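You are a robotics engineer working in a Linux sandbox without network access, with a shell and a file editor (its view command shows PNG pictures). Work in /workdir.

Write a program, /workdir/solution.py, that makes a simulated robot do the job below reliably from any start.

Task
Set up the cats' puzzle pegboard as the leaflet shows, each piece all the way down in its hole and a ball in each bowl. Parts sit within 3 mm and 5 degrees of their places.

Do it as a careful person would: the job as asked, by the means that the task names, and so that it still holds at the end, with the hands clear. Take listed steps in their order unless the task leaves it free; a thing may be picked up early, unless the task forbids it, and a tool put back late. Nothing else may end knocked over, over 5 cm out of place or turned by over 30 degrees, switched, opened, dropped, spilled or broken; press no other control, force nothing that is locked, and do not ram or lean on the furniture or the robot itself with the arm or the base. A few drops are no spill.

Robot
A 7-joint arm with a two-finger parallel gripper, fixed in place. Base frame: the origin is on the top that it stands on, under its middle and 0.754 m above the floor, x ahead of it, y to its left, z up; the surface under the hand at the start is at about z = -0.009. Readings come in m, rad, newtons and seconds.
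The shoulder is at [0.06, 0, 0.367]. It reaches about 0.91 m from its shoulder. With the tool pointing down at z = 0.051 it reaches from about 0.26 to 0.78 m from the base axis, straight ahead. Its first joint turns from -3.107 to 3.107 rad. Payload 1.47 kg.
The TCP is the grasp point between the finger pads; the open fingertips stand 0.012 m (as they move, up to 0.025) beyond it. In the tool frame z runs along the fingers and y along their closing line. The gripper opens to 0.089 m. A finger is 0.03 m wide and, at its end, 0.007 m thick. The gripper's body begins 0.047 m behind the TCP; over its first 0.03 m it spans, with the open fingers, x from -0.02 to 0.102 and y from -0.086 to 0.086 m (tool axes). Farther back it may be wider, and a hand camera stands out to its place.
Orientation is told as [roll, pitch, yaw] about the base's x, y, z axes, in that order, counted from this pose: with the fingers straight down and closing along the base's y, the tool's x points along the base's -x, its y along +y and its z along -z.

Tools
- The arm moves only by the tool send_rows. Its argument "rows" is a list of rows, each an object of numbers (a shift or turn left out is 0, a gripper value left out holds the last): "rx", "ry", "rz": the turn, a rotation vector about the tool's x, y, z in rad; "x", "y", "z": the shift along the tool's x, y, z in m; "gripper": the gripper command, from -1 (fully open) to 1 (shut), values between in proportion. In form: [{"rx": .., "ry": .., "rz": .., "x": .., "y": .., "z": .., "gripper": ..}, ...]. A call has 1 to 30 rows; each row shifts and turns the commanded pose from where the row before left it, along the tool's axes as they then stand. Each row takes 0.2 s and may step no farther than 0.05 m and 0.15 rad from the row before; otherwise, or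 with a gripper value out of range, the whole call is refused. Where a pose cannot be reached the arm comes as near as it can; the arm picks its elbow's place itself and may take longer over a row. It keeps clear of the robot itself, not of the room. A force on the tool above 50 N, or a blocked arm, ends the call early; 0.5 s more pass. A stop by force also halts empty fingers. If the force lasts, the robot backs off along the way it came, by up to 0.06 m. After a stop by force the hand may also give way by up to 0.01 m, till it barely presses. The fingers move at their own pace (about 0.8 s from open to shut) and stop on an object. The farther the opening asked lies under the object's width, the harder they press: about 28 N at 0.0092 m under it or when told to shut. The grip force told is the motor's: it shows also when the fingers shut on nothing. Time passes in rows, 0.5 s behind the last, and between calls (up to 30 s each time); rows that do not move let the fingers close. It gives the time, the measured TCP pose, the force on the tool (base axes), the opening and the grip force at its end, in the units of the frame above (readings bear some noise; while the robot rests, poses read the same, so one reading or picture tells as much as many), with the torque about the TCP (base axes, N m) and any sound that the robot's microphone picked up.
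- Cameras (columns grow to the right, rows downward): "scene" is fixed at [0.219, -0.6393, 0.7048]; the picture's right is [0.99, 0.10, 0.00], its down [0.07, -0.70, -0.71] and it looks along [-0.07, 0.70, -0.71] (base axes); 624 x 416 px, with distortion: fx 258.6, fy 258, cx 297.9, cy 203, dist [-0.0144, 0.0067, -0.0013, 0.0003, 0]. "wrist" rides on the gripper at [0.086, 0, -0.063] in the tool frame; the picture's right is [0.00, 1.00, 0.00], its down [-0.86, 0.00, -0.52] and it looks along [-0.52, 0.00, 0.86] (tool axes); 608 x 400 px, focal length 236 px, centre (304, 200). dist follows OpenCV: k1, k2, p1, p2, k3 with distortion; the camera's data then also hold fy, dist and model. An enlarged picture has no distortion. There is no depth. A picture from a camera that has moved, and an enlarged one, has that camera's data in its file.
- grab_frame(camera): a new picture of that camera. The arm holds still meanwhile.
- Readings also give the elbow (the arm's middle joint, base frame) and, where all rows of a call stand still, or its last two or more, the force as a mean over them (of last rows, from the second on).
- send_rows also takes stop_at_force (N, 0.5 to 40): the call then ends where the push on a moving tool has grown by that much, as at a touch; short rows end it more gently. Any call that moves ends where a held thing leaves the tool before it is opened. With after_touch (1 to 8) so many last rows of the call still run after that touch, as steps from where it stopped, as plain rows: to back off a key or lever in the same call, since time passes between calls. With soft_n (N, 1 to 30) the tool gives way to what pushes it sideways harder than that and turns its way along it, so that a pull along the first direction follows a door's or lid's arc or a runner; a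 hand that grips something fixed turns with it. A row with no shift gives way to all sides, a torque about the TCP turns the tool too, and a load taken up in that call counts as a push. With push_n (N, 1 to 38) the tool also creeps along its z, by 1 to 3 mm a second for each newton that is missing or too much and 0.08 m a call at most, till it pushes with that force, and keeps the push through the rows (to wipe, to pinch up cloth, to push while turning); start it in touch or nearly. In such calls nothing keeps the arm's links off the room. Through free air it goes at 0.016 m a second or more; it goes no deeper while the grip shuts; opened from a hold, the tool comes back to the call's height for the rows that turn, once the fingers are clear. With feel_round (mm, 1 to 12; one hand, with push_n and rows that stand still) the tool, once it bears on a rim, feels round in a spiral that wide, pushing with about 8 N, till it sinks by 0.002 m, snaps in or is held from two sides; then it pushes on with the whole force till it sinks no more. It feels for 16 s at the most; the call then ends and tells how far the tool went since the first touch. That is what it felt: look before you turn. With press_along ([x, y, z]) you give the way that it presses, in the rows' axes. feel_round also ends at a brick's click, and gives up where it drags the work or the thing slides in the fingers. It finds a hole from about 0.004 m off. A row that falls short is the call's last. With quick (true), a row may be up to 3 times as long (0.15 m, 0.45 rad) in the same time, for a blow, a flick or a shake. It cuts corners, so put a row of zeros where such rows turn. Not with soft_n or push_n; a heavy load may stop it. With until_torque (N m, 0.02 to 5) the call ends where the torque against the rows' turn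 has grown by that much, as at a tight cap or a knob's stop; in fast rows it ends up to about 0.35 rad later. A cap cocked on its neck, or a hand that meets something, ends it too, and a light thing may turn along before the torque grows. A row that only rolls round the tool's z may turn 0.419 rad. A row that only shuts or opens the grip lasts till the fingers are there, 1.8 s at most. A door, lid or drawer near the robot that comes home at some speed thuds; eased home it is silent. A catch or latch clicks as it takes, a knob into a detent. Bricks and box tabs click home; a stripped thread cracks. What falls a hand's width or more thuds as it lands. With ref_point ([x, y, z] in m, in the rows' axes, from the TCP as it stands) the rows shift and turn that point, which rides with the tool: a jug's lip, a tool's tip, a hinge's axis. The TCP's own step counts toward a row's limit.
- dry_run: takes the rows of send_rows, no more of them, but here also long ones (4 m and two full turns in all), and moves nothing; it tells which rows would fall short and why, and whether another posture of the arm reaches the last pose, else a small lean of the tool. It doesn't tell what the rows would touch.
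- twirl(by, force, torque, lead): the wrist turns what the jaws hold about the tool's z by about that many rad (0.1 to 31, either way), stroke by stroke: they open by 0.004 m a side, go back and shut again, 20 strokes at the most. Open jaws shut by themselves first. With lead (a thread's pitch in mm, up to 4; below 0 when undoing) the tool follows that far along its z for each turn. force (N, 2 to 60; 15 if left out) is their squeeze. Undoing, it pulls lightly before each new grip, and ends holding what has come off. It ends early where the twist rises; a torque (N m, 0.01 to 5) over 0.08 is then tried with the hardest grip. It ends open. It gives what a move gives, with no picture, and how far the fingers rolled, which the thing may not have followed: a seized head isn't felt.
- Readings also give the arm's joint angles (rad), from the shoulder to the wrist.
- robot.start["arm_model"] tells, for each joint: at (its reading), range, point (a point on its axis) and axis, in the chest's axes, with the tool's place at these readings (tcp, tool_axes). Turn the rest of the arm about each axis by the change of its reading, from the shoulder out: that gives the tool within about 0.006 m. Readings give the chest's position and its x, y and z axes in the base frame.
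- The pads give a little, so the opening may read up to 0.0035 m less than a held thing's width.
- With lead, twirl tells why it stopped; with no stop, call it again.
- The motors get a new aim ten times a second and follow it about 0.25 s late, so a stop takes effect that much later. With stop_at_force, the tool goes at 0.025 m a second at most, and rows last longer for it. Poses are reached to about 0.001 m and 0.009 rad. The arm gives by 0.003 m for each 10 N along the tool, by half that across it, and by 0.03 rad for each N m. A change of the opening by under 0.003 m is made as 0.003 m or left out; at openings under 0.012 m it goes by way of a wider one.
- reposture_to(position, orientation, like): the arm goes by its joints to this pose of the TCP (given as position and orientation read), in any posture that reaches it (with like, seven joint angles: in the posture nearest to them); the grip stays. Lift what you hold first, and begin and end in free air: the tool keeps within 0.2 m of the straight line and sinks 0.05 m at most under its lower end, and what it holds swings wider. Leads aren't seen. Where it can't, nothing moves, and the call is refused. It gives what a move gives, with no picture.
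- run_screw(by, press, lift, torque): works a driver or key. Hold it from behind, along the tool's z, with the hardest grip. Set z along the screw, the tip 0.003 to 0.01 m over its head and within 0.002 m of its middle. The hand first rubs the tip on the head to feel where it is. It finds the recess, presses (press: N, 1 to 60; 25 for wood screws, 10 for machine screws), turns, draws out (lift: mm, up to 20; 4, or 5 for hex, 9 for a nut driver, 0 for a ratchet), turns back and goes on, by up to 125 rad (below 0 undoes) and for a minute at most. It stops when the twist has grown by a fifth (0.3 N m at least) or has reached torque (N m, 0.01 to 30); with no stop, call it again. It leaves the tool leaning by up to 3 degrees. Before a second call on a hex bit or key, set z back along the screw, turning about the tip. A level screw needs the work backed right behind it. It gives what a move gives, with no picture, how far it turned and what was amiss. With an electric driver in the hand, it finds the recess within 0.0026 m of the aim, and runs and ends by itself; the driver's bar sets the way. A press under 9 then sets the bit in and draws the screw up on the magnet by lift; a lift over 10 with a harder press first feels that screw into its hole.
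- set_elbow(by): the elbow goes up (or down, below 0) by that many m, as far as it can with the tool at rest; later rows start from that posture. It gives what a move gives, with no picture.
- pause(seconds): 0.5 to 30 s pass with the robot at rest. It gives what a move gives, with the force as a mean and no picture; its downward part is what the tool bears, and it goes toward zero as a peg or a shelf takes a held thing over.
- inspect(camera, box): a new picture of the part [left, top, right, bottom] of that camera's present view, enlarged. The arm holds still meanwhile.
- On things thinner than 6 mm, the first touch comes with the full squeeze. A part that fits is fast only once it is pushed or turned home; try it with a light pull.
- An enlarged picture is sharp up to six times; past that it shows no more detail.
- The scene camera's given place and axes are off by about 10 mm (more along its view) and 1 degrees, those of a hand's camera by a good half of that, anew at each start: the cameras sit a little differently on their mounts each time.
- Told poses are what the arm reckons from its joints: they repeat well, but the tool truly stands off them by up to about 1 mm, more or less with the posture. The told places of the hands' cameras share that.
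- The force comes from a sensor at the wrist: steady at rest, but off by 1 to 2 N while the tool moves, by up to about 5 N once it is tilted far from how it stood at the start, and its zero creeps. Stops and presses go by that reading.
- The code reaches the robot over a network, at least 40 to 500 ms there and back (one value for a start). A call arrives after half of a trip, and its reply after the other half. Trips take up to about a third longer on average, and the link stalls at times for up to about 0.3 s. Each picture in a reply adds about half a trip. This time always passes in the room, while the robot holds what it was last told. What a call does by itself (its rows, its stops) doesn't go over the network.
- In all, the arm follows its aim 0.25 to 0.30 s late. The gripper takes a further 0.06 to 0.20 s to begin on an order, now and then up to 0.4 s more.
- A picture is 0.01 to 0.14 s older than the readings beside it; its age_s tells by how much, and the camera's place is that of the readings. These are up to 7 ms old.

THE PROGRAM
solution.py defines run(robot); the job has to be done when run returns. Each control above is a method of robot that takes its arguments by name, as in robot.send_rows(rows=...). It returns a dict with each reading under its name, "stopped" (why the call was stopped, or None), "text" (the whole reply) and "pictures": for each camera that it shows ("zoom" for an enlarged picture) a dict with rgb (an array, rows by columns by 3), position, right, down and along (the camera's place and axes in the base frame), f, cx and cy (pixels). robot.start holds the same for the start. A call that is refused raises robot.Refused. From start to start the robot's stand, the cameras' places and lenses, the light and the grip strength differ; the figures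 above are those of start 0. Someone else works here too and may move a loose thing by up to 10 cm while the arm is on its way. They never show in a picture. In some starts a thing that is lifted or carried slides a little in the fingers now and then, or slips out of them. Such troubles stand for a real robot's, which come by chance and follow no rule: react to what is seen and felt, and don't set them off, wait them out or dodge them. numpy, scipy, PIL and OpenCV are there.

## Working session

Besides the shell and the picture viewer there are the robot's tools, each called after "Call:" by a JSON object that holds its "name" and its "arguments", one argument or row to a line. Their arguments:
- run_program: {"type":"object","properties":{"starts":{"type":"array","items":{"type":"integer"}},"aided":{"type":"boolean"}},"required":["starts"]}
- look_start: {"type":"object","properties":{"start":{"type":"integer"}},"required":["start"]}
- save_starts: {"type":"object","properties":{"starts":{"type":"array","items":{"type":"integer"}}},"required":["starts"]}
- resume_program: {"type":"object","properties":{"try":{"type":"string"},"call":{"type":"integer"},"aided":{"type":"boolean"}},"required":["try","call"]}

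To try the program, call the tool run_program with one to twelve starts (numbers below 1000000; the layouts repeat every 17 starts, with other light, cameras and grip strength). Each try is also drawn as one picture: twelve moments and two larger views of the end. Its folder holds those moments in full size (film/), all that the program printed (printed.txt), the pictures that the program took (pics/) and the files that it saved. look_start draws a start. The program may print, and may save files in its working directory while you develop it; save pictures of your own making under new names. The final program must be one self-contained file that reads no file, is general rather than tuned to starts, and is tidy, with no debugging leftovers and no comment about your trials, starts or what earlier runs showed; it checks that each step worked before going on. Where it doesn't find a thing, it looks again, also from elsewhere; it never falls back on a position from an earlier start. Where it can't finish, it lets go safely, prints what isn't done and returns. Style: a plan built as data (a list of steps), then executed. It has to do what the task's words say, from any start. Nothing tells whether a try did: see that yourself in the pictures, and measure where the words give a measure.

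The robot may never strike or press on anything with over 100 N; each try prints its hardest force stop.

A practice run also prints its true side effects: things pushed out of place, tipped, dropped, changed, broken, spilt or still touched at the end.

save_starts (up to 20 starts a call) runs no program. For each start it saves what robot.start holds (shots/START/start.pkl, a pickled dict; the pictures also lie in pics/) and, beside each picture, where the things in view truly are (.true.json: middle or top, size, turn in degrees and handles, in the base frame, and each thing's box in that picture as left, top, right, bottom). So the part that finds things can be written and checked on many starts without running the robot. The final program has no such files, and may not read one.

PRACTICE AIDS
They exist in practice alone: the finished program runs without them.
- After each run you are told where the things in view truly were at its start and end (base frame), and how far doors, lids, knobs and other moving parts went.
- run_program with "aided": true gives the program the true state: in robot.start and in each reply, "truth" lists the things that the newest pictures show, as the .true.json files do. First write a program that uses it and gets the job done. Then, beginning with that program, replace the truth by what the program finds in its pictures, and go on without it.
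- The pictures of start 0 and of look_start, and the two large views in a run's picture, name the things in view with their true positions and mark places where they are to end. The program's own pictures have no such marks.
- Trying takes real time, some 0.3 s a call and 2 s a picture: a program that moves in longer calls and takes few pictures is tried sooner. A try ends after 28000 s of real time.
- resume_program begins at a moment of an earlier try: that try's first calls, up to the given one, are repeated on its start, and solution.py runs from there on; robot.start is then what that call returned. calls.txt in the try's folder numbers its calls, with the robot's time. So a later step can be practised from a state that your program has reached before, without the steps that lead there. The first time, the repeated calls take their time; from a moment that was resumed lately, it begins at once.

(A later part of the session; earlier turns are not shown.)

```bash
cd /workdir && cat src/55_grasp.py
```

```text
# ---------------------------------------------------------------- grasps

@dataclass(eq=False)
class Grasp:
    """A way to hold a piece: the tool's pose in the piece's frame and the width between the pads."""
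    tool: np.ndarray
    width: float
    cost: float


def between_pads(tip, points):
    """Which points lie between the pads, whose ends have their middle at the pose `tip`."""
    x, _, z = apply(inverse(tip), points).T
    return (abs(x) < PAD_HALF_WIDTH) & (z < 0) & (z > -PAD_LENGTH)


def round_hold(kind, tip):
    """The pads' pose, their distance and the grasp's weakness on a round piece; None where it would not hold."""
    width, low, high = kind.waist
    band = np.outer(np.arange(low + MM / 2, high, MM), Z)
    held = np.mean([between_pads(tip, band + aside * X).sum() for aside in (-2 * MM, 2 * MM)])
    aside = abs(apply(inverse(tip), band.mean(axis=0))[0])
    return (tip, width, 1.5 * max(1 - held / min(len(band), 18), 0) + 20 * aside) if held >= 4 else None


def tunnel_hold(kind, tip):
    angles = np.linspace(0, np.pi, 135)
    arch = np.c_[0.04 * np.cos(angles), 0 * angles, PEG_LENGTH + 0.0455 * np.sin(angles)]
    held = arch[between_pads(nudged(tip, (0, 0, -0.004, 0, 0, 0)), arch) & between_pads(tip, arch)]
    return (tip, 2 * kind.high[1], max(1 - len(held) / 30, 0) + 20 * abs(held[:, 0].mean())) if len(held) > 15 else None


def rib_hold(kind, tip):
    """A wavy rib twists until it is narrowest between the pads, so the hand takes that twist beforehand."""
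    side = box(np.arange(-0.05, 0.0505, MM), [0], np.arange(0.015, 0.038, 2 * MM))
    held = side[between_pads(tip, side)]
    if len(held) < 120:
        return None
    x = np.unique(held[:, 0])
    twists = np.arange(-0.5, 0.5, 0.01)
    across = np.outer(np.cos(twists), rib_wave(x)) - np.outer(np.sin(twists), x - tip[0, 3])
    widths = np.ptp(across, axis=1) + 0.012 * np.cos(twists)
    best = 10 + np.argmin(widths[10:-10])
    lever = (min(widths[best - 10], widths[best + 10]) - widths[best]) / 0.1
    twist = turn(twists[best] * Z)
    tip = frame(tip[:3, 3] + twist @ Y * (across[best].max() + across[best].min()) / 2, twist @ tip[:3, :3])
    weakness = max(1 - len(held) / 300, 0) + 20 * abs(held[:, 0].mean()) + 100 * max(0.005 - lever, 0)
    return (tip, widths[best], weakness) if lever > 0.001 else None


def grasp_at(tip, width, cost):
    """The grasp whose pads' ends have their middle at the pose `tip`."""
    return Grasp(tip @ frame(-fingertip(width) * Z), width, cost)


def side_grasps(kind):
    """Grasps that close across a piece's y: from above and, for a piece that has fallen over, from all round."""
    hold, best_level = {TUNNEL: (tunnel_hold, 0.036), RIB: (rib_hold, 0.020), TOADSTOOL: (round_hold, 0.028),
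                        BOWL: (round_hold, 0.024)}.get(kind, (round_hold, 0.016))
    for lean in np.radians([*range(-60, 61, 10), -45, 45, *range(80, 281, 20)]):
        for x, level in itertools.product(np.arange(-0.048, 0.049, 0.004), np.arange(0.008, 0.049, 0.004)):
            held = hold(kind, frame((x, 0, level + PAD_HALF_WIDTH * abs(np.sin(lean))), turn(lean * Y) @ CAMERA_OUTWARD))
            if held:
                tip, width, weakness = held
                too_low = 60 * max(min(best_level, 0.02) - level, 0) + (level < 0.014)
                yield grasp_at(tip, width, weakness + min(1.3 * lean ** 2, 3) + 15 * abs(level - best_level) + too_low)


def lying_rib_grasps():
    """Grasps on the top and bottom of a rib, between its pegs."""
    for lean, x, flip in itertools.product(np.radians(np.arange(-60, 61, 15)), np.arange(-2, 3) * 0.006, (0, np.pi)):
        tip = frame((x, 0, PAD_HALF_WIDTH * abs(np.sin(lean)) - 0.006), turn(lean * Y) @ turn(flip * Z) @ CAMERA_OUTWARD)
        yield grasp_at(frame(0.026 * Z, turn(-np.pi / 2 * X)) @ tip, 0.028, 3 + 20 * abs(x))


def lying_tunnel_grasps():
    """Grasps on the tunnel's wall from its crown down to a leg; each spot has its slope and its width between the pads."""
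    spots = [((0, 0, 0.0553), 1.571, 0.0095), ((0.0219, 0, 0.0482), 0.834, 0.0112), ((0.0398, 0, 0.014), 0.127, 0.0127)]
    for (spot, slope, width), lean in itertools.product(spots, np.radians([90, 110, 125, 135, 145])):
        for short, side, flip in itertools.product((0.004, 0.011), (-1, 1), (-1, 1)):
            rotation = turn(side * lean * X) @ turn(flip * np.pi / 2 * Z) @ CAMERA_OUTWARD
            tip = frame(spot, turn(-slope * Y)) @ frame((0, side * short, PAD_HALF_WIDTH * (1 - np.sin(lean))), rotation)
            yield grasp_at(tip, width, 3.5 + 130 * short - np.sin(lean))


def end_grasps(kind):
    """Grasps on the foot and the top of a round piece that lies against something."""
    for depth, aside, flip in itertools.product((0.006, 0.003, 0.001, -0.001), (0, -0.013, 0.013), (-1, 1)):
        tip = frame(kind.middle, turn(np.pi / 2 * Y)) @ frame((0, aside, depth), turn(flip * np.pi / 2 * Z))
        yield grasp_at(tip, kind.high[2], 5 - 100 * depth + 20 * abs(aside))


def ball_grasps():
    for aside, depth, cost in ((0, 8, 0), (5, 6, 0.4), (-5, 6, 0.4), (9, 4, 1.0), (-9, 4, 1.0)):
        yield grasp_at(frame((aside * MM, 0, -depth * MM), CAMERA_OUTWARD), 2 * BALL_RADIUS, cost)


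@lru_cache(maxsize=None)
def grasps(kind):
    """The grasps of a kind of piece, best first."""
    found = list(ball_grasps() if kind is BALL else side_grasps(kind))
    found += end_grasps(kind) if kind.waist else {RIB: lying_rib_grasps, TUNNEL: lying_tunnel_grasps}.get(kind, list)()
    found = [grasp for grasp in found if kind.distance(apply(grasp.tool, housing_points())) > 0.006
             and kind.distance(apply(grasp.tool, hand_points(round(grasp.width / MM) + 8))) > 0.0015]
    return sorted(found, key=lambda grasp: grasp.cost)


def alike_poses(kind, pose):
    """Poses in which a piece looks the same as in this one."""
    if kind.is_long:
        return [pose, pose @ frame(rotation=turn(np.pi * Z))]
    outward = bearing_of(pose[:3, 3])
    spins = [turn(k * np.pi / 12 * Z) for k in range(24)]
    if kind is BALL:
        return [frame(pose[:3, 3], turn(outward * Z) @ spin @ turn(lean * Y))
                for spin in spins for lean in (0, 0.3, -0.3, 0.55, -0.55, 0.75, -0.75, 0.9, -0.9)]
    x, y, _ = pose[:3, :3].T @ (turn(outward * Z) @ X if abs(pose[2, 2]) > 0.995 else Z)
    return [pose @ frame(rotation=turn(np.arctan2(y, x) * Z) @ spin) for spin in spins]


@dataclass
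class Stand:
    """Where the hand takes or leaves a piece, how wide it opens there, and where it passes laden and empty."""
    tool: np.ndarray
    opening: float
    hover: np.ndarray
    above: np.ndarray
    cost: float


@dataclass(eq=False)
class Transfer:
    piece: Piece
    seat: np.ndarray
    grasp: Grasp
    pick: Stand
    drop: Stand

    @property
    def cost(self):
        return self.grasp.cost + self.pick.cost + self.drop.cost + self.piece.failures


PICK_PLAYS, DROP_PLAYS, LAY_PLAYS = (0.008, 0.005, 0.003), (0.004, 0.0025), (0.011, 0.008)
LIFT, HOVER = 0.018, 0.024
MOST_LEAN, LEAST_ROOM = 1.1, 0.0006


def laden_points(kind, tool, width):
    """Surface points of the hand and of the piece that it holds, in the tool frame."""
    return np.vstack([hand_points(round(width / MM)), apply(inverse(tool), kind.points)])


def way_out(world, tool, points, ignore):
    """A pose clear above the pieces that the hand reaches from this one in a straight line, or None."""
    rise = max(world.mat + 0.085 - apply(tool, points)[:, 2].min(), 0.04)
    slanting, backward = Z - tool[:3, 2], 0.05 * Z - tool[:3, 2]
    return climb(world, tool, rise, points, ignore, (slanting, backward, Z) if tool[2, 2] < -0.85 else (backward, slanting, Z))


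def entry_lean(kind, seat):
    """The turn about its holes' mouths that a piece needs to get in past the robot's stand, if any."""
    mouth = seat @ frame(PEG_LENGTH * Z)
    raised = apply(seat, np.vstack([kind.points + PEG_LENGTH * Z, kind.points + HOVER * Z]))
    leans = [mouth @ frame(rotation=turn(0.07 * k * X)) @ inverse(mouth) for k in sorted(range(-5, 6), key=abs)]
    return next((lean for lean in leans if box_distance(apply(lean, raised), PLATE_LOW, PLATE_HIGH).min() > 0.0025), leans[0])


@lru_cache(maxsize=256)
def over(goal):
    return entry_lean(goal.kind, goal.pose) @ frame(HOVER * Z)


def release_pose(kind, seat, grasp):
    """Where a piece is let go: on its seat, or as near as the fingers' ends allow."""
    if kind.pegs and seat[2, 2] < 0.99:
        return seat
    lowest = apply(grasp.tool, finger_parts(grasp.width)[0])[:, 2].min()
    rim = BOWL.high[2] - BALL_IN_BOWL if kind is BALL else PEG_LENGTH
    return shifted(seat, max(rim + 0.0025 - lowest, 0) * Z)


# ---------------------------------------------------------------- planning a transfer

def roomy(world, kind, poses, most):
    """So many pieces at those of these poses that are free, the roomiest and handiest first."""
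    def drawback(piece):
        nearest = min((norm(other.middle - piece.middle) - other.kind.size for other in world.pieces), default=1)
        return abs(norm((piece.middle - SHOULDER)[:2]) - 0.4) - 2 * min(nearest - kind.size, 0.06)

    bare = replace(world, collars=[])
    free = [Piece(kind, pose) for pose in poses
            if (bare if pose[2, 2] > 0.99 else world).clearance(apply(pose, kind.points)) > 0.012]
    return sorted(free, key=drawback)[:most]


def spare_sockets(world, kind):
    """The piece as it would stand in holes or collars that are free."""
    holes = apply(world.board, HOLES - PEG_LENGTH * Z)
    collars = [collar.pose[:3, 3] for collar in world.collars]
    if not kind.is_long:
        return roomy(world, kind, [frame(spot) for spot in [*holes[::2], *collars]], 20 * len(kind.pegs))
    pairs = [pair for spots in (holes[::2], collars) for pair in itertools.combinations(spots, 2)]
    return roomy(world, kind, [frame((a + b) / 2, turn(np.arctan2(*(b - a)[1::-1]) * Z))
                               for a, b in pairs if abs(norm(b - a) - 2 * PITCH) < 0.0003], 24)


def propped(world, kind):
    """A rib on one end or the tunnel aslant, with the board's edge propping the side to which it tips easily."""
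    stance = {RIB: frame((-0.026, RIB.high[1], RIB.high[0]), turn(np.pi / 2 * Y)),
              TUNNEL: frame(0.012 * Y, turn(0.645 * X)) @ frame((0, TUNNEL.high[1], -PEG_LENGTH))}[kind]
    edges = [(0, BOARD_HIGH[1]), (np.pi / 2, BOARD_HIGH[0]), (-np.pi / 2, BOARD_HIGH[0])]
    poses = [world.board @ frame(rotation=turn(side * Z)) @ frame((along, edge + 0.0007, BOARD_LOW[2])) @ stance
             for (side, edge), along in itertools.product(edges, (0, -0.035, 0.035, -0.07, 0.07))]
    return roomy(world, kind, poses, len(poses))


def laid_out(world, kind, rotation):
    """The piece as it would lie so tilted on open, level ground, turned this way and that."""
    around = lathe([(kind.size / MM + 10, 0)], sides=12)
    spots = apply(world.board, box(np.arange(-0.36, 0.37, 0.06), np.arange(-0.06, 0.19, 0.06), [0]))
    spots = [spot for spot in spots if len({world.ground_under(point) for point in spot + around}) == 1]
    middled = frame(rotation=rotation) @ frame(-kind.middle)
    height = -apply(middled, kind.corners)[:, 2].min()
    return roomy(world, kind, [shifted(pose, spot * (1, 1, 0)) for spot in spots
                               for pose in spun(middled, world.ground_under(spot) + height, 8)], 32)


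def stopovers(world, piece):
    """Where a piece may be left to take it anew, in rungs: each is a step farther from standing in its place."""
    kind = piece.kind
    yield spare_sockets(world, kind)
    if kind.is_long:
        yield propped(world, kind)
    for rest in sorted(kind.rests, key=lambda rest: -rest[2, 2]):
        if kind.pegs and min(piece.pose[2, 2] + 0.2, -0.3) < rest[2, 2] < (0.2 if kind.is_long else 0.5):
            yield laid_out(world, kind, rest[:3, :3])
    if kind.pegs and not piece.is_upright:
        yield [stop for stop in laid_out(world, kind, piece.pose[:3, :3]) if norm(stop.middle - piece.middle) > 0.04]


def in_the_way(world, pieces):
    """The other pieces that stand close to these, the nearest first."""
    points = np.vstack([apply(piece.pose, piece.kind.points) for piece in pieces])
    gaps = {other: other.kind.distance(apply(inverse(other.pose), points)) for other in world.pieces if other not in pieces}
    return [other for other in sorted(gaps, key=gaps.get)[:3] if gaps[other] < 0.05]


def is_like(a, b):
    return norm((a - b)[:3] * (1, 1, 1, 10)) < 0.15


class Planner:
    """Looks for the easiest ways to move pieces of one kind, each in a single grasp.

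    It keeps off the stands of the transfers that have failed, and off the grasps that have failed twice.
    """

    def __init__(self, world, kind, failed=()):
        self.world, self.kind = world, kind
        self.refused, self.stands = [transfer.pick.tool for transfer in failed], {}
        self.grasps = [grasp for grasp in grasps(kind) if sum(is_like(grasp.tool, each.grasp.tool) for each in failed) < 2]

    def refuse(self, stand):
        self.refused.append(stand.tool)
        self.stands = {key: other for key, other in self.stands.items() if not (other and is_like(other.tool, stand.tool))}

    def tools(self, pose, grasp):
        """The tool poses within reach for a grasp on a piece, with their strains, the easiest first."""
        options = []
        for alike in alike_poses(self.kind, pose):
            tool = alike @ grasp.tool
            held = posture(tool) if tool[2, 2] < -np.cos(MOST_LEAN) else None
            if held and not any(is_like(tool, other) for other in self.refused):
                lean = 1 + tool[2, 2]
                awkward = lean * (3 if self.kind is BALL else 0.5) + 5 * max(lean - 0.3, 0) + tool[2, 1] ** 2
                flat_sight = 4 * max(0.4 + 0.7 * (tool[2, 2] - tool[2, 0]), 0) * (pose[2, 2] > 0.99)
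                options.append((held[0] + awkward + flat_sight, tool))
        return sorted(options, key=score_of)

    def points_down(self, piece, grasp):
        """A quick test whether the hand can come from above for this grasp."""
        up, approach = piece.pose[2, :3], grasp.tool[:3, 2]
        across = abs(up[:2] @ approach[:2]) if self.kind.is_long else np.hypot(*up[:2]) * np.hypot(*approach[:2])
        return across - up[2] * approach[2] > np.cos(MOST_LEAN) or self.kind is BALL

    def hover(self, world, piece, grasp, tool, lift):
        """The tool's pose once the piece is lifted so, or in any way if none is given; None if there is no room."""
        points = laden_points(self.kind, grasp.tool, grasp.width)
        if lift is None:
            return climb(world, tool, LIFT, points, [piece], [Z + aside for aside in (0, X / 2, Y / 2, -X / 2, -Y / 2)])
        return lift @ tool if world.is_free(lift @ tool, points, 0.002, [piece]) else None

    def easiest_stand(self, world, piece, grasp, plays, lift):
        """The easiest stand for a grasp on a piece, with the widest of these plays that fits; or None."""
        best = None
        for strain, tool in self.tools(piece.pose, grasp):
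            if best and strain >= best.cost:
                break
            if (not world.is_free(tool, hand_points(round(grasp.width / MM)), LEAST_ROOM, [piece])
                    or (hover := self.hover(world, piece, grasp, tool, lift)) is None):
                continue
            for play in plays:
                opening = min(grasp.width + 2 * play, FULL_OPENING)
                points = hand_points(round(opening / MM))
                room = world.clearance(apply(tool, points), [piece])
                least = min(room, world.height_over_ground(apply(tool, points)))
                cost = strain + 80 * max(0.009 - room, 0) + 800 * max(0.0024 - least, 0) + 40 * (plays[0] - play)
                if least > LEAST_ROOM and (not best or cost < best.cost):
                    above = way_out(world, tool, points, [piece] if play < 0.004 else [])
                    if above is not None:
                        best = Stand(tool, opening, hover, above, cost)
        return best

    def pick(self, piece, grasp, taken):
        if (piece, grasp) not in self.stands:
            world = self.world if piece is taken else self.world.without(taken)
            lift = frame(LIFT * Z) if piece.is_upright and self.kind.pegs else None
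            self.stands[piece, grasp] = self.easiest_stand(world, piece, grasp, PICK_PLAYS, lift)
        return self.stands[piece, grasp]

    def drop(self, goal, grasp, taken):
        taken = taken if norm(taken.middle - goal.middle) < 0.15 else None
        if (goal, grasp, taken) not in self.stands:
            placed = Piece(self.kind, release_pose(self.kind, goal.pose, grasp))
            plays = DROP_PLAYS if goal.is_upright else LAY_PLAYS
            self.stands[goal, grasp, taken] = self.easiest_stand(self.world.without(taken), placed, grasp, plays, over(goal))
        return self.stands[goal, grasp, taken]

    def can_pick(self, piece):
        return any(self.pick(piece, grasp, piece) for grasp in self.grasps)

    def direct(self, pieces, goal):
        """The easiest transfer of one of these pieces to a goal, or None."""
        best = None
        for grasp, piece in itertools.product(self.grasps, pieces):
            if best and 2 * grasp.cost > best.cost + best.grasp.cost:
                break
            pick = self.points_down(piece, grasp) and self.points_down(goal, grasp) and self.pick(piece, grasp, piece)
            if pick and (drop := self.drop(goal, grasp, piece)):
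                transfer = Transfer(piece, goal.pose, grasp, pick, drop)
                best = transfer if not best or transfer.cost < best.cost else best
        return best

    def leads_on(self, piece, stop, goal):
        """Whether a piece that is left at a stopover can readily be taken from there to a goal."""
        suitable = (grasp for grasp in self.grasps
                    if self.points_down(stop, grasp) and self.points_down(goal, grasp) and self.drop(goal, grasp, piece))
        return any(self.pick(stop, grasp, piece) for grasp in itertools.islice(suitable, 150))

    def moves(self, pieces, seat):
        """Transfers that bring one of the pieces to a seat, then those to stopovers from which it can get there."""
        goal = Piece(self.kind, seat)
        yield from itertools.islice(iter(lambda: self.direct(pieces, goal), None), 25)
        for piece in filter(self.can_pick, pieces):
            onward = [goal]
            for rung in stopovers(self.world.without(piece), piece):
                useful = (stop for stop in rung if any(self.leads_on(piece, stop, later) for later in onward))
                useful = list(itertools.islice(useful, 10))
                for stop in useful:
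                    yield from itertools.islice(iter(lambda: self.direct([piece], stop), None), 3)
                onward = useful + onward

    def moves_aside(self, piece, spots):
        """Transfers that take a piece well away from these spots."""
        world = self.world.without(piece)
        stops = spare_sockets(world, self.kind)
        if not (self.kind.pegs and piece.is_upright):
            stops += laid_out(world, self.kind, piece.pose[:3, :3])
        for stop in stops:
            if norm(spots - stop.middle, axis=1).min() > 0.08 + self.kind.size:
                yield from itertools.islice(iter(lambda: self.direct([piece], stop), None), 3)


def carrying_way(world, transfer):
    """The way of a piece from just out of its collar to just over its seat, or None."""
    points = laden_points(transfer.piece.kind, transfer.grasp.tool, transfer.grasp.width)
    way = next(routes(world, transfer.pick.hover, transfer.drop.hover, points, [transfer.piece]), None)
    return way and [transfer.pick.hover] + way
```

```bash
cd /workdir && cat src/10_models.py src/50_plan.py
```

```text
"""Sets up the cats' puzzle pegboard as its leaflet shows.

The hand camera is calibrated on the board's holes and then reads the leaflet's plan view.
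That gives a list of steps, each a set of places to fill. Every piece is found by its colour
and outline, measured again in the fingers, eased into its hole by touch and checked by sight.
Poses are 4 x 4 matrices in the base frame; lengths are in metres.
"""
import itertools
from collections import Counter
from dataclasses import dataclass, field, replace
from functools import cached_property, lru_cache
from operator import itemgetter

import cv2
import numpy as np
from scipy.ndimage import map_coordinates
from scipy.optimize import least_squares
from scipy.spatial import ConvexHull
from scipy.spatial.transform import Rotation

# ---------------------------------------------------------------- geometry

MM = 0.001
X, Y, Z = np.eye(3)
norm = np.linalg.norm
score_of = itemgetter(0)


def turn(vector):
    return cv2.Rodrigues(np.array(vector, float))[0]


def turn_vector(rotation):
    return Rotation.from_matrix(rotation).as_rotvec()


def turn_between(a, b):
    """The smallest turn, as a vector, that takes the unit vector a to the unit vector b."""
    axis = np.cross(a, b)
    if norm(axis) < 1e-9:
        return np.zeros(3) if a @ b > 0 else np.pi * unit(np.cross(a, a + X + 2 * Y))
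    return unit(axis) * np.arctan2(norm(axis), a @ b)


def unit(vector):
    return vector / max(norm(vector), 1e-12)


def wrap(angle):
    return (angle + np.pi) % (2 * np.pi) - np.pi


def frame(position=(0, 0, 0), rotation=np.eye(3)):
    pose = np.eye(4)
    pose[:3, :3], pose[:3, 3] = rotation, position
    return pose


def inverse(pose):
    return frame(-pose[:3, :3].T @ pose[:3, 3], pose[:3, :3].T)


def apply(pose, points):
    return (pose[:3, :3] @ np.transpose(points)).T + pose[:3, 3]


def shifted(pose, shift):
    return frame(pose[:3, 3] + shift, pose[:3, :3])


def nudged(pose, change):
    """The pose shifted and turned along its own axes by six numbers."""
    return pose @ frame(change[:3], turn(change[3:6]))


def apart(a, b):
    """Distance and angle between two poses."""
    return norm(a[:3, 3] - b[:3, 3]), norm(turn_vector(a[:3, :3].T @ b[:3, :3]))


def box(xs, ys, zs):
    return np.array(list(itertools.product(xs, ys, zs)), float)


def box_distance(points, low, high):
    beyond = np.maximum(np.asarray(low) - points, points - np.asarray(high))
    return norm(np.maximum(beyond, 0), axis=-1) + np.minimum(beyond.max(axis=-1), 0)


def lathe(profile, x=0.0, sides=32):
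    """Corners of a round convex part, from (radius, height) pairs in millimetres."""
    angles = np.arange(sides) * 2 * np.pi / sides
    return MM * np.array([(x + r * np.cos(a), r * np.sin(a), z) for r, z in profile for a in angles])


def faces(corners):
    """The planes that bound a convex part, as outward normal and offset."""
    return np.unique(ConvexHull(corners).equations.round(5), axis=0)


def pierced(planes, start, ends):
    """Which of the lines from one start to these ends pass through a convex part."""
    a, b = planes[:, :3] @ start + planes[:, 3], ends @ planes[:, :3].T + planes[:, 3]
    crossing = a / np.where(a == b, 1e-12, a - b)
    return np.where(a >= b, crossing, 0).max(axis=1, initial=0) < np.where(a < b, crossing, 1).min(axis=1, initial=1)


def surface_points(corners, spacing):
    """Points spread over the surface of a convex part."""
    points = [corners]
    for a, b, c in corners[ConvexHull(corners).simplices]:
        n = int(max(norm(b - a), norm(c - a), norm(c - b)) / spacing) + 1
        i, j = np.nonzero(np.add.outer(np.arange(n + 1), np.arange(n + 1)) <= n)
        points.append(a + np.outer(i / n, b - a) + np.outer(j / n, c - a))
    points = np.vstack(points)
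    points = points[np.argsort(-norm(points - corners.mean(axis=0), axis=1))]
    return points[np.unique(np.round(points / spacing), axis=0, return_index=True)[1]]


# ---------------------------------------------------------------- the kit

PITCH = 0.04
COLUMNS, ROWS = 8, 5
# The board's frame lies on its top, amid the holes, with y pointing away from the paw stripe.
HOLES = PITCH * box(np.arange(COLUMNS) - 3.5, np.arange(ROWS) - 2, [0])
BOARD_LOW, BOARD_HIGH = np.array([-0.17, -0.124, -0.016]), np.array([0.17, 0.11, 0.0])
MAT_LOW, MAT_HIGH = np.array([-0.41, -0.13, -0.024]), np.array([0.41, 0.21, -0.016])
STRIPE_Y = -0.111
ROUGH_LEVEL = 0.018
PEG_LENGTH = 0.012
BALL_RADIUS, BALL_IN_BOWL = 0.015, 0.031
PEG = [(4, 0), (5, 1), (5, 12)]
# The leaflet's frame is that of the board in its plan view.
PRINT_SCALE = 0.399
LEAFLET_LOW, LEAFLET_HIGH = (-0.345, -0.08, -0.3), (0.093, 0.243, 0.002)


@dataclass(frozen=True)
class Colour:
    """A range of hue (degrees) and saturation, in a picture that is balanced on the cream board.

    Where the colour is deeper than wood, its range of hue lies higher by the drift.
    """
    hue: float
    tolerance: float
    palest: float
    deepest: float = 1.1
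    drift: float = 0.0


CREAM = np.array([1.0, 0.97, 0.895])
ORANGE, YELLOW, RED = Colour(20, 6.5, 0.42, drift=5.5), Colour(49, 11.5, 0.52), Colour(3, 10, 0.5)
GREEN, TEAL, BLUE = Colour(106, 32, 0.24), Colour(170, 28, 0.22), Colour(220, 20, 0.18)
PURPLE, PINK = Colour(275, 25, 0.25), Colour(348, 21, 0.15, 0.56)


class Kind:
    """A sort of piece, made of convex parts. Its frame has z up and lies level with the peg's foot.

    The waist is the straight band that the fingers take: its width, lowest and highest level.
    The creases are its sharp edges, as lines through points.
    """

    def __init__(self, name, colour, painted, pegs=(0.0,), waist=None, unpainted=(), creases=()):
        self.name, self.colour, self.pegs, self.waist, self.creases = name, colour, pegs, waist, creases
        self.is_long = len(pegs) > 1
        self.painted = list(painted)
        self.parts = self.painted + list(unpainted)
        self.corners = np.vstack(self.parts)
        self.low, self.high = self.corners.min(axis=0), self.corners.max(axis=0)
        self.middle = (self.low + self.high) / 2
        self.size = norm(self.corners - self.middle, axis=1).max()
        self.planes = [faces(part) for part in self.parts]

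    @cached_property
    def points(self):
        points = np.vstack([surface_points(part, 0.005) for part in self.parts])
        return points[np.unique(np.round(points / 0.004), axis=0, return_index=True)[1]]

    @cached_property
    def core(self):
        """Points well inside the painted parts."""
        return np.vstack([0.7 * surface_points(part, 0.008) + 0.3 * part.mean(axis=0) for part in self.painted])

    @cached_property
    def rests(self):
        """The different poses in which the piece can lie on level ground."""
        volumes = [ConvexHull(part).volume for part in self.parts]
        weight = np.average([part.mean(axis=0) for part in self.parts], axis=0, weights=volumes)
        hull, rests = faces(self.corners), []
        for plane in hull[np.argsort(-hull @ np.r_[weight, 1])]:
            down = plane[:3]
            stable = (hull @ np.r_[weight - (plane @ np.r_[weight, 1]) * down, 1]).max() < 0.0003
            if stable and all(abs(down[2] + rest[2, 2]) > 0.15 for rest in rests):
                rests.append(frame(-plane[3] * Z, turn(turn_between(unit(down), -Z))))
        return rests

    @cached_property
    def attitudes(self):
        """Poses near which the piece may be found: standing, lying or leaning on something."""
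        if not self.pegs:
            return [frame(BALL_RADIUS * Z), frame(BALL_IN_BOWL * Z)]
        leans = [turn(tilt * X) for tilt in (0.7, 1.15, 2.0, 2.5)
                 if all(abs(np.arccos(np.clip(rest[2, 2], -1, 1)) - tilt) > 0.25 for rest in self.rests)]
        return [frame(-PEG_LENGTH / 2 * Z)] + self.rests + [frame(-min(self.corners @ lean[2]) * Z, lean) for lean in leans]

    def distance(self, points):
        """Least distance from points in the piece's frame to the piece; exact only close by."""
        rough = box_distance(points, self.low, self.high)
        near = points[rough < 0.012]
        if not len(near):
            return rough.min(initial=1.0)
        return min((near @ planes[:, :3].T + planes[:, 3]).max(axis=1).min() for planes in self.planes)


def long_kind(name, colour, sections):
    """A piece on two pegs, given by its four-cornered cross-sections in millimetres."""
    sections = MM * np.array(sections)
    parts = [np.vstack(pair) for pair in zip(sections, sections[1:])] + [lathe(PEG, x, 16) for x in (-40, 40)]
    creases = [*sections.transpose(1, 0, 2), *sections[[0, -1]][:, [0, 1, 3, 2, 0]]]
    return Kind(name, colour, parts, pegs=(-PITCH, PITCH), creases=creases)


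def rib_wave(x):
    return 0.004 * np.sin(2 * np.pi * x / PITCH)


def ring(radius, height):
    return lathe([(radius, height)] * 2)[:33]


TUNNEL = long_kind("arched tunnel", ORANGE, [
    [(a * np.cos(t), y, 12 + b * np.sin(t)) for a, b in ((46, 48), (34, 43)) for y in (-20, 20)]
    for t in np.linspace(0, np.pi, 17)])
RIB = long_kind("wavy rib", BLUE, [
    box([0.994 * x], rib_wave(x * MM) / MM + np.array([-5.8, 5.8]), (12, 39.6)) for x in range(-50, 51, 5)])
TALL_CONE, SHORT_CONE = (
    Kind(name, colour, [lathe([(10.9, 12), (10.9, 28), (7.55, top - 4), (5, top)]), lathe(PEG)],
         waist=(0.022, 0.012, 0.029), creases=[ring(5, top)])
    for name, colour, top in (("tall cone", GREEN, 68), ("short cone", YELLOW, 44)))
TOADSTOOL = Kind("toadstool peg", RED, [lathe([(19.75, 38), (19.75, 50), (14.8, 56), (6, 60)])],
                 waist=(0.040, 0.038, 0.050), unpainted=[lathe([(10, 12), (10, 38)]), lathe(PEG)])
BOWL = Kind("paw bowl", TEAL, [lathe([(18, 15.5), (27, 30.5), (27, 45.4), (26.5, 46)]), lathe([(18, 12), (18, 15.5)]), lathe(PEG)],
            waist=(0.054, 0.030, 0.046), creases=[ring(24, 45.5)])
BALL = Kind("rattle ball", PINK, [lathe([(15 * np.sin(t), 15 * np.cos(t)) for t in np.linspace(0.1, np.pi - 0.1, 15)])],
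            pegs=())
KINDS = (TUNNEL, RIB, TALL_CONE, SHORT_CONE, TOADSTOOL, BOWL, BALL)
COLLAR = Kind("collar", None, [lathe([(11, 0), (11, 12)], sides=16)])
BOARD = Kind("pegboard", None, [box(*zip(BOARD_LOW, BOARD_HIGH))])


@dataclass(eq=False)
class Piece:
    kind: Kind
    pose: np.ndarray
    failures: int = 0

    @property
    def middle(self):
        return apply(self.pose, self.kind.middle)

    @property
    def is_upright(self):
        return self.pose[2, 2] > 0.998

    def holds(self, point):
        return self.kind is BOWL and norm(apply(self.pose, BALL_IN_BOWL * Z) - point) < BALL_RADIUS


# ---------------------------------------------------------------- the robot's build

SHOULDER = np.array([0.06, 0.0, 0.367])
UPPER_ARM, FOREARM, WRIST_TO_TCP = np.array([0.0525, 0.293]), np.array([-0.0775, 0.3425]), (0.076, 0.2468)
PLATE_LOW, PLATE_HIGH = (-0.145, -0.125, 0.07), (0.137, 0.215, 0.102)
POINTING_DOWN = np.diag([-1.0, 1.0, -1.0])
CAMERA_OUTWARD = np.diag([1.0, -1.0, -1.0])
CAMERA_MOUNT = frame((0.087, 0.0, -0.063), turn(-0.543 * Y) @ turn(np.pi / 2 * Z))
FULL_OPENING = 0.0888
PAD_HALF_WIDTH, PAD_LENGTH = 0.015, 0.036


def bearing_of(point):
    return np.arctan2(point[1], point[0] - SHOULDER[0])


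def outward_of(pose):
    return turn(bearing_of(pose[:3, 3]) * Z) @ X


def fingertip(gap):
    """How far the fingertips stand beyond the TCP at this opening."""
    return np.sqrt(0.055 ** 2 - (gap / 2 - 0.009) ** 2) - 0.030


def finger_parts(gap):
    """Convex parts of both fingers in the tool frame; the two pads come first."""
    h, t = gap / 2, fingertip(gap)
    swing = np.arcsin((h - 0.009) / 0.055) + 0.466
    knuckle = (0.035 + 0.058 * np.sin(swing), -0.091 + 0.058 * np.cos(swing))
    outlines = [
        (0.0155, [(h, t), (h + 0.007, t), (h + 0.007, t - 0.042), (h, t - 0.042)]),
        (0.010, [(h + 0.007, t - 0.008), (h + 0.013, t - 0.008), (h + 0.013, t - 0.042), (h + 0.007, t - 0.042)]),
        (0.015, [(h + 0.004, t - 0.042), (h + 0.017, t - 0.039), (h + 0.034, t - 0.057), (0.035, -0.06), (0.016, -0.06)]),
        (0.008, [(h + 0.026, t - 0.054), knuckle, (0.05, -0.1), (0.035, -0.06)])]
    return [np.array([(x, side * y, z) for x in (-half, half) for y, z in outline])
            for half, outline in outlines for side in (-1, 1)]


@lru_cache(maxsize=None)
def finger_faces(gap_mm):
    return [faces(part) for part in finger_parts(gap_mm * MM)]


@lru_cache(maxsize=None)
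def housing_points():
    body = np.vstack([box((-x, x), (-y, y), [z]) for x, y, z in
                      ((0.02, 0.048, -0.047), (0.027, 0.053, -0.06), (0.038, 0.052, -0.15))])
    camera = apply(CAMERA_MOUNT, box((-0.018, 0.018), (-0.017, 0.017), (-0.028, 0.004)))
    bracket = np.vstack([box([x], (-0.007, 0.007), (z - 0.008, z + 0.008)) for x, z in ((0.03, -0.125), (0.09, -0.08))])
    parts = [body, bracket, box((-0.056, -0.03), (-0.016, 0.016), (-0.125, -0.078)),
             lathe([(42, -150), (46, -280)], sides=16)]
    return np.vstack([surface_points(part, 0.012) for part in parts] + [surface_points(camera, 0.007)])


@lru_cache(maxsize=None)
def hand_points(gap_mm, pads=True):
    """Surface points of the whole hand in the tool frame."""
    fingers = finger_parts(gap_mm * MM)[0 if pads else 2:]
    return np.vstack([surface_points(part, 0.006) for part in fingers] + [housing_points()])


def posture(tool):
    """The arm's easiest way to hold this tool pose as (strain, wrist centre, last joint), or None."""
    last = np.linspace(-2.9, 2.9, 117)
    cos, sin = np.cos(last)[:, None], np.sin(last)[:, None]
    x, y, z, tcp = tool[:3].T
    bend_axis = -sin * x - cos * y
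    wrist = tcp + WRIST_TO_TCP[0] * (sin * y - cos * x) - WRIST_TO_TCP[1] * z
    span = norm(wrist - SHOULDER, axis=1)
    ahead = (wrist - SHOULDER) / span[:, None]
    a, b = norm(UPPER_ARM), norm(FOREARM)
    droop = np.arccos(np.clip((span ** 2 + b * b - a * a) / (2 * span * b), -1, 1)) - np.arctan2(*FOREARM)
    along = np.sum(ahead * bend_axis, axis=1)
    across = bend_axis - along[:, None] * ahead
    length = np.maximum(norm(across, axis=1), 1e-9)
    across /= length[:, None]
    share = -along / np.tan(droop) / length
    below = share[:, None] * across + np.sqrt(np.maximum(1 - share ** 2, 0))[:, None] * np.cross(across, ahead)
    level = np.cross(Z, ahead)
    swivel = np.arccos(np.clip(np.sum(np.cross(ahead, below) * level, axis=1) / norm(level, axis=1), -1, 1))
    forearm = np.cos(droop)[:, None] * ahead + np.sin(droop)[:, None] * below
    bend = np.arctan2(np.sum(np.cross(forearm, z) * bend_axis, axis=1), forearm @ z)
    possible = ((span > 0.142) & (span < a + b - 0.001) & (abs(share) < 1) & (swivel < 0.9)
                & (bend > -1.45) & (bend < 2.6) & (norm((wrist - SHOULDER)[:, :2], axis=1) > 0.11))
    if not possible.any():
        return None
    strain = (0.5 * swivel ** 2 + 15 * np.maximum(span - 0.625, 0) + 15 * np.maximum(0.17 - span, 0)
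              + 0.5 * np.maximum(abs(last) - 2.0, 0) + 0.02 * abs(last))
    best = np.argmin(np.where(possible, strain, np.inf))
    return strain[best], wrist[best], last[best]


# ---------------------------------------------------------------- room to move

ABOVE_ALL = 0.27


@dataclass
class World:
    """What is known of the table: the board, the leaflet's stand, the pieces and their collars."""
    board: np.ndarray
    leaflet: np.ndarray = None
    pieces: list = field(default_factory=list)
    collars: list = field(default_factory=list)

    @property
    def mat(self):
        return self.board[2, 3] + BOARD_LOW[2]

    def without(self, piece):
        return replace(self, pieces=[other for other in self.pieces if other is not piece])

    def solids(self):
        return self.pieces + self.collars + [Piece(BOARD, self.board)]

    def ground_under(self, point):
        spot = apply(inverse(self.board), point)[:2]
        tops = [high[2] for low, high in ((BOARD_LOW, BOARD_HIGH), (MAT_LOW, MAT_HIGH)) if box_distance(spot, low[:2], high[:2]) < 0]
        return self.board[2, 3] + max(tops, default=MAT_LOW[2])

    def is_on_board(self, piece):
        return self.ground_under(piece.middle) > self.mat

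    def is_vacant(self, point, kind):
        """Whether no piece of this kind is known to have its middle about there."""
        return all(norm(piece.middle - point) > 0.015 for piece in self.pieces if piece.kind is kind)

    def at_rest(self, kind, pose, eye):
        """Takes out what one picture judges poorly: a piece that all but stands or touches the ground does so."""
        middle = apply(pose, kind.middle)
        heights = [self.height_over_ground(apply(pose, kind.corners))]
        if kind.pegs and Piece(kind, pose).is_upright:
            pose = frame(middle, turn(turn_between(pose[:3, 2], Z))) @ shifted(pose, -middle)
            heights = [pose[2, 3] - self.ground_under(middle) + depth for depth in (0, PEG_LENGTH)]
        height = min(heights, key=abs)
        LAST[0] = height  #DBG
        return shifted(pose, -height * (middle - eye) / (middle - eye)[2]) if abs(height) < 0.0025 else pose

    def is_open_table(self, point, eye):
        """Whether a point lies near the board and is not a drawing on the leaflet as seen from the eye."""
        eye, ends = apply(inverse(self.leaflet), eye), apply(inverse(self.leaflet), [point])
        return norm(point - self.board[:3, 3]) < 0.7 and not pierced(faces(box(*zip(LEAFLET_LOW, LEAFLET_HIGH))), eye, ends)[0]

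    def height_over_ground(self, points):
        points = apply(inverse(self.board), points)
        points = points[points[:, 2] < points[:, 2].min() + 0.03]
        return min(points[:, 2].min() - MAT_LOW[2], box_distance(points, MAT_LOW, MAT_HIGH).min(),
                   box_distance(points, BOARD_LOW, BOARD_HIGH).min())

    def clearance(self, points, ignore=()):
        """Least distance from the points to the pieces, the leaflet and the robot's stand."""
        least = min(box_distance(points, PLATE_LOW, PLATE_HIGH).min(),
                    norm(points[:, :2] - SHOULDER[:2], axis=1).min() - 0.066)
        if self.leaflet is None:
            least = min(least, points[:, 2].min() - self.mat - ABOVE_ALL)
        else:
            least = min(least, box_distance(apply(inverse(self.leaflet), points), LEAFLET_LOW, LEAFLET_HIGH).min())
        pieces = [piece for piece in self.pieces + self.collars if piece not in ignore]
        feet = np.reshape([piece.pose[:3, 3] for piece in pieces], (-1, 3))
        for piece in itertools.compress(pieces, box_distance(feet, points.min(axis=0), points.max(axis=0)) < 0.085):
            near = points[np.sum((points - piece.middle) ** 2, axis=1) < (piece.kind.size + 0.02) ** 2]
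            if len(near):
                least = min(least, piece.kind.distance(apply(inverse(piece.pose), near)))
        return least

    def room(self, tool, points, ignore=()):
        """Least distance from points in the tool frame to anything."""
        return min(self.height_over_ground(apply(tool, points)), self.clearance(apply(tool, points), ignore))

    def is_free(self, tool, points, margin, ignore=()):
        """Whether the arm reaches this pose and keeps the points (tool frame) and its wrist clear."""
        held = posture(tool)
        if held is None:
            return False
        points = apply(tool, np.vstack([points, apply(inverse(tool), held[1]) + WRIST_HOUSING]))
        return self.height_over_ground(points) > min(margin, 0.004) and self.clearance(points, ignore) > margin


WRIST_HOUSING = lathe([(65 * np.sin(t), 65 * np.cos(t)) for t in np.linspace(0.2, np.pi - 0.2, 8)], sides=14)


def polar(tool):
    """A tool pose as bearing, radius and height about the first joint, then lean (two numbers) and spin."""
    x, y = tool[:2, 3] - SHOULDER[:2]
    bearing = np.arctan2(y, x)
    rotation = turn(-bearing * Z) @ tool[:3, :3]
    lean = turn_between(-Z, rotation[:, 2])
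    upright = turn(-lean) @ rotation
    spin = np.arctan2(upright[1, 0], upright[0, 0])
    held = posture(tool)
    if held is not None:
        spin = wrap(spin + held[2]) - held[2]
    return np.array([bearing, np.hypot(x, y), tool[2, 3], lean[0], lean[1], spin])


def from_polar(bearing, radius, height, lean_x=0.0, lean_y=0.0, spin=0.0):
    position = (SHOULDER[0] + radius * np.cos(bearing), radius * np.sin(bearing), height)
    return frame(position, turn(bearing * Z) @ turn((lean_x, lean_y, 0)) @ turn(spin * Z) @ CAMERA_OUTWARD)


def climb(world, tool, rise, points, ignore=(), directions=(Z,)):
    """The pose so much higher that the hand reaches in a straight line, if need be slanting outward; or None."""
    if rise <= 0:
        return tool
    margin = min(0.0015, world.room(tool, points, ignore) - 0.0005)
    outward = outward_of(tool)
    for direction in [*directions, Z + 0.4 * outward, Z + outward, Z + 2 * outward, Z + 4 * outward]:
        shift = direction * rise / direction[2]
        shares = np.linspace(1, 0, int(norm(shift) / 0.015) + 2, endpoint=False) ** 1.5
        if all(world.is_free(shifted(tool, share * shift), points, margin, ignore) for share in shares):
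            return shifted(tool, shift)
    return None


def sweeps(world, start, end, points, ignore):
    """Free ways from pose to pose, straight or bent round the robot's stand."""
    a, b = polar(start), polar(end)
    count = int(max(1.15 * apart(start, end)[0] / 0.035, (abs(b[0] + b[5] - a[0] - a[5]) + norm((b - a)[3:5])) / 0.13)) + 1
    for arc in (0.5, 1.0, 1.6, 0.0, 2.5):
        way = []
        for share in np.arange(1, count) / count:
            pose = from_polar(*(a + share * (b - a)))
            straight = start[:3, 3] + share * (end[:3, 3] - start[:3, 3])
            pose[:3, 3] = straight + arc * (pose[:3, 3] - straight)
            from_ends = min(norm((pose - start)[:3, 3]), norm((pose - end)[:3, 3]))
            if not world.is_free(pose, points, min(0.014, 0.002 + 0.15 * from_ends), ignore):
                break
            way.append(pose)
        else:
            yield way


def routes(world, start, end, points, ignore=()):
    """Free ways up, across and down again for the hand and its load, the lower ones first."""
    for lift in (0.015, 0.03, 0.045, 0.06, 0.08, 0.11, 0.15, 0.22, 0):
        floor = min(start[2, 3], end[2, 3]) + lift
        first, last = (climb(world, pose, floor - pose[2, 3], points, ignore) for pose in (start, end))
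        for way in [] if first is None or last is None else sweeps(world, first, last, points, ignore):
            yield [first] * (first is not start) + way + [last] * (last is not end) + [end]


def viewpoints(world, target, distance, direction=-Z, spin=0.0):
    """Free tool poses from which the hand camera sees a point, nearest to the wanted line of sight first."""
    bearing = bearing_of(target)
    options = []
    slants = [np.zeros(3)] + [s * turn((bearing + k * np.pi / 4) * Z) @ Y for s in (0.25, 0.5, 0.8) for k in range(8)]
    for slant, twist, off_axis, scale in itertools.product(slants, (0, -0.5, 0.5, -1.1, 1.1), (0.1, 0.35), (1, 1.3)):
        sight = turn(slant) @ direction
        in_tool = CAMERA_MOUNT[:3, :3] @ turn(off_axis * X) @ Z
        rotation = turn((bearing + spin + twist) * Z) @ CAMERA_OUTWARD
        rotation = turn(turn_between(-Z, sight)) @ turn(turn_between(rotation @ in_tool, -Z)) @ rotation
        pose = frame(target - scale * distance * sight - rotation @ CAMERA_MOUNT[:3, 3], rotation)
        options.append((2 * norm(slant) + 0.4 * abs(twist) + off_axis + 1.5 * scale, pose))
    for _, pose in sorted(options, key=lambda option: option[0]):
        held = posture(pose)
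        if held and held[0] < 0.4 and pose[2, 3] > world.mat + 0.08 and world.is_free(pose, hand_points(89), 0.018):
            yield pose
```

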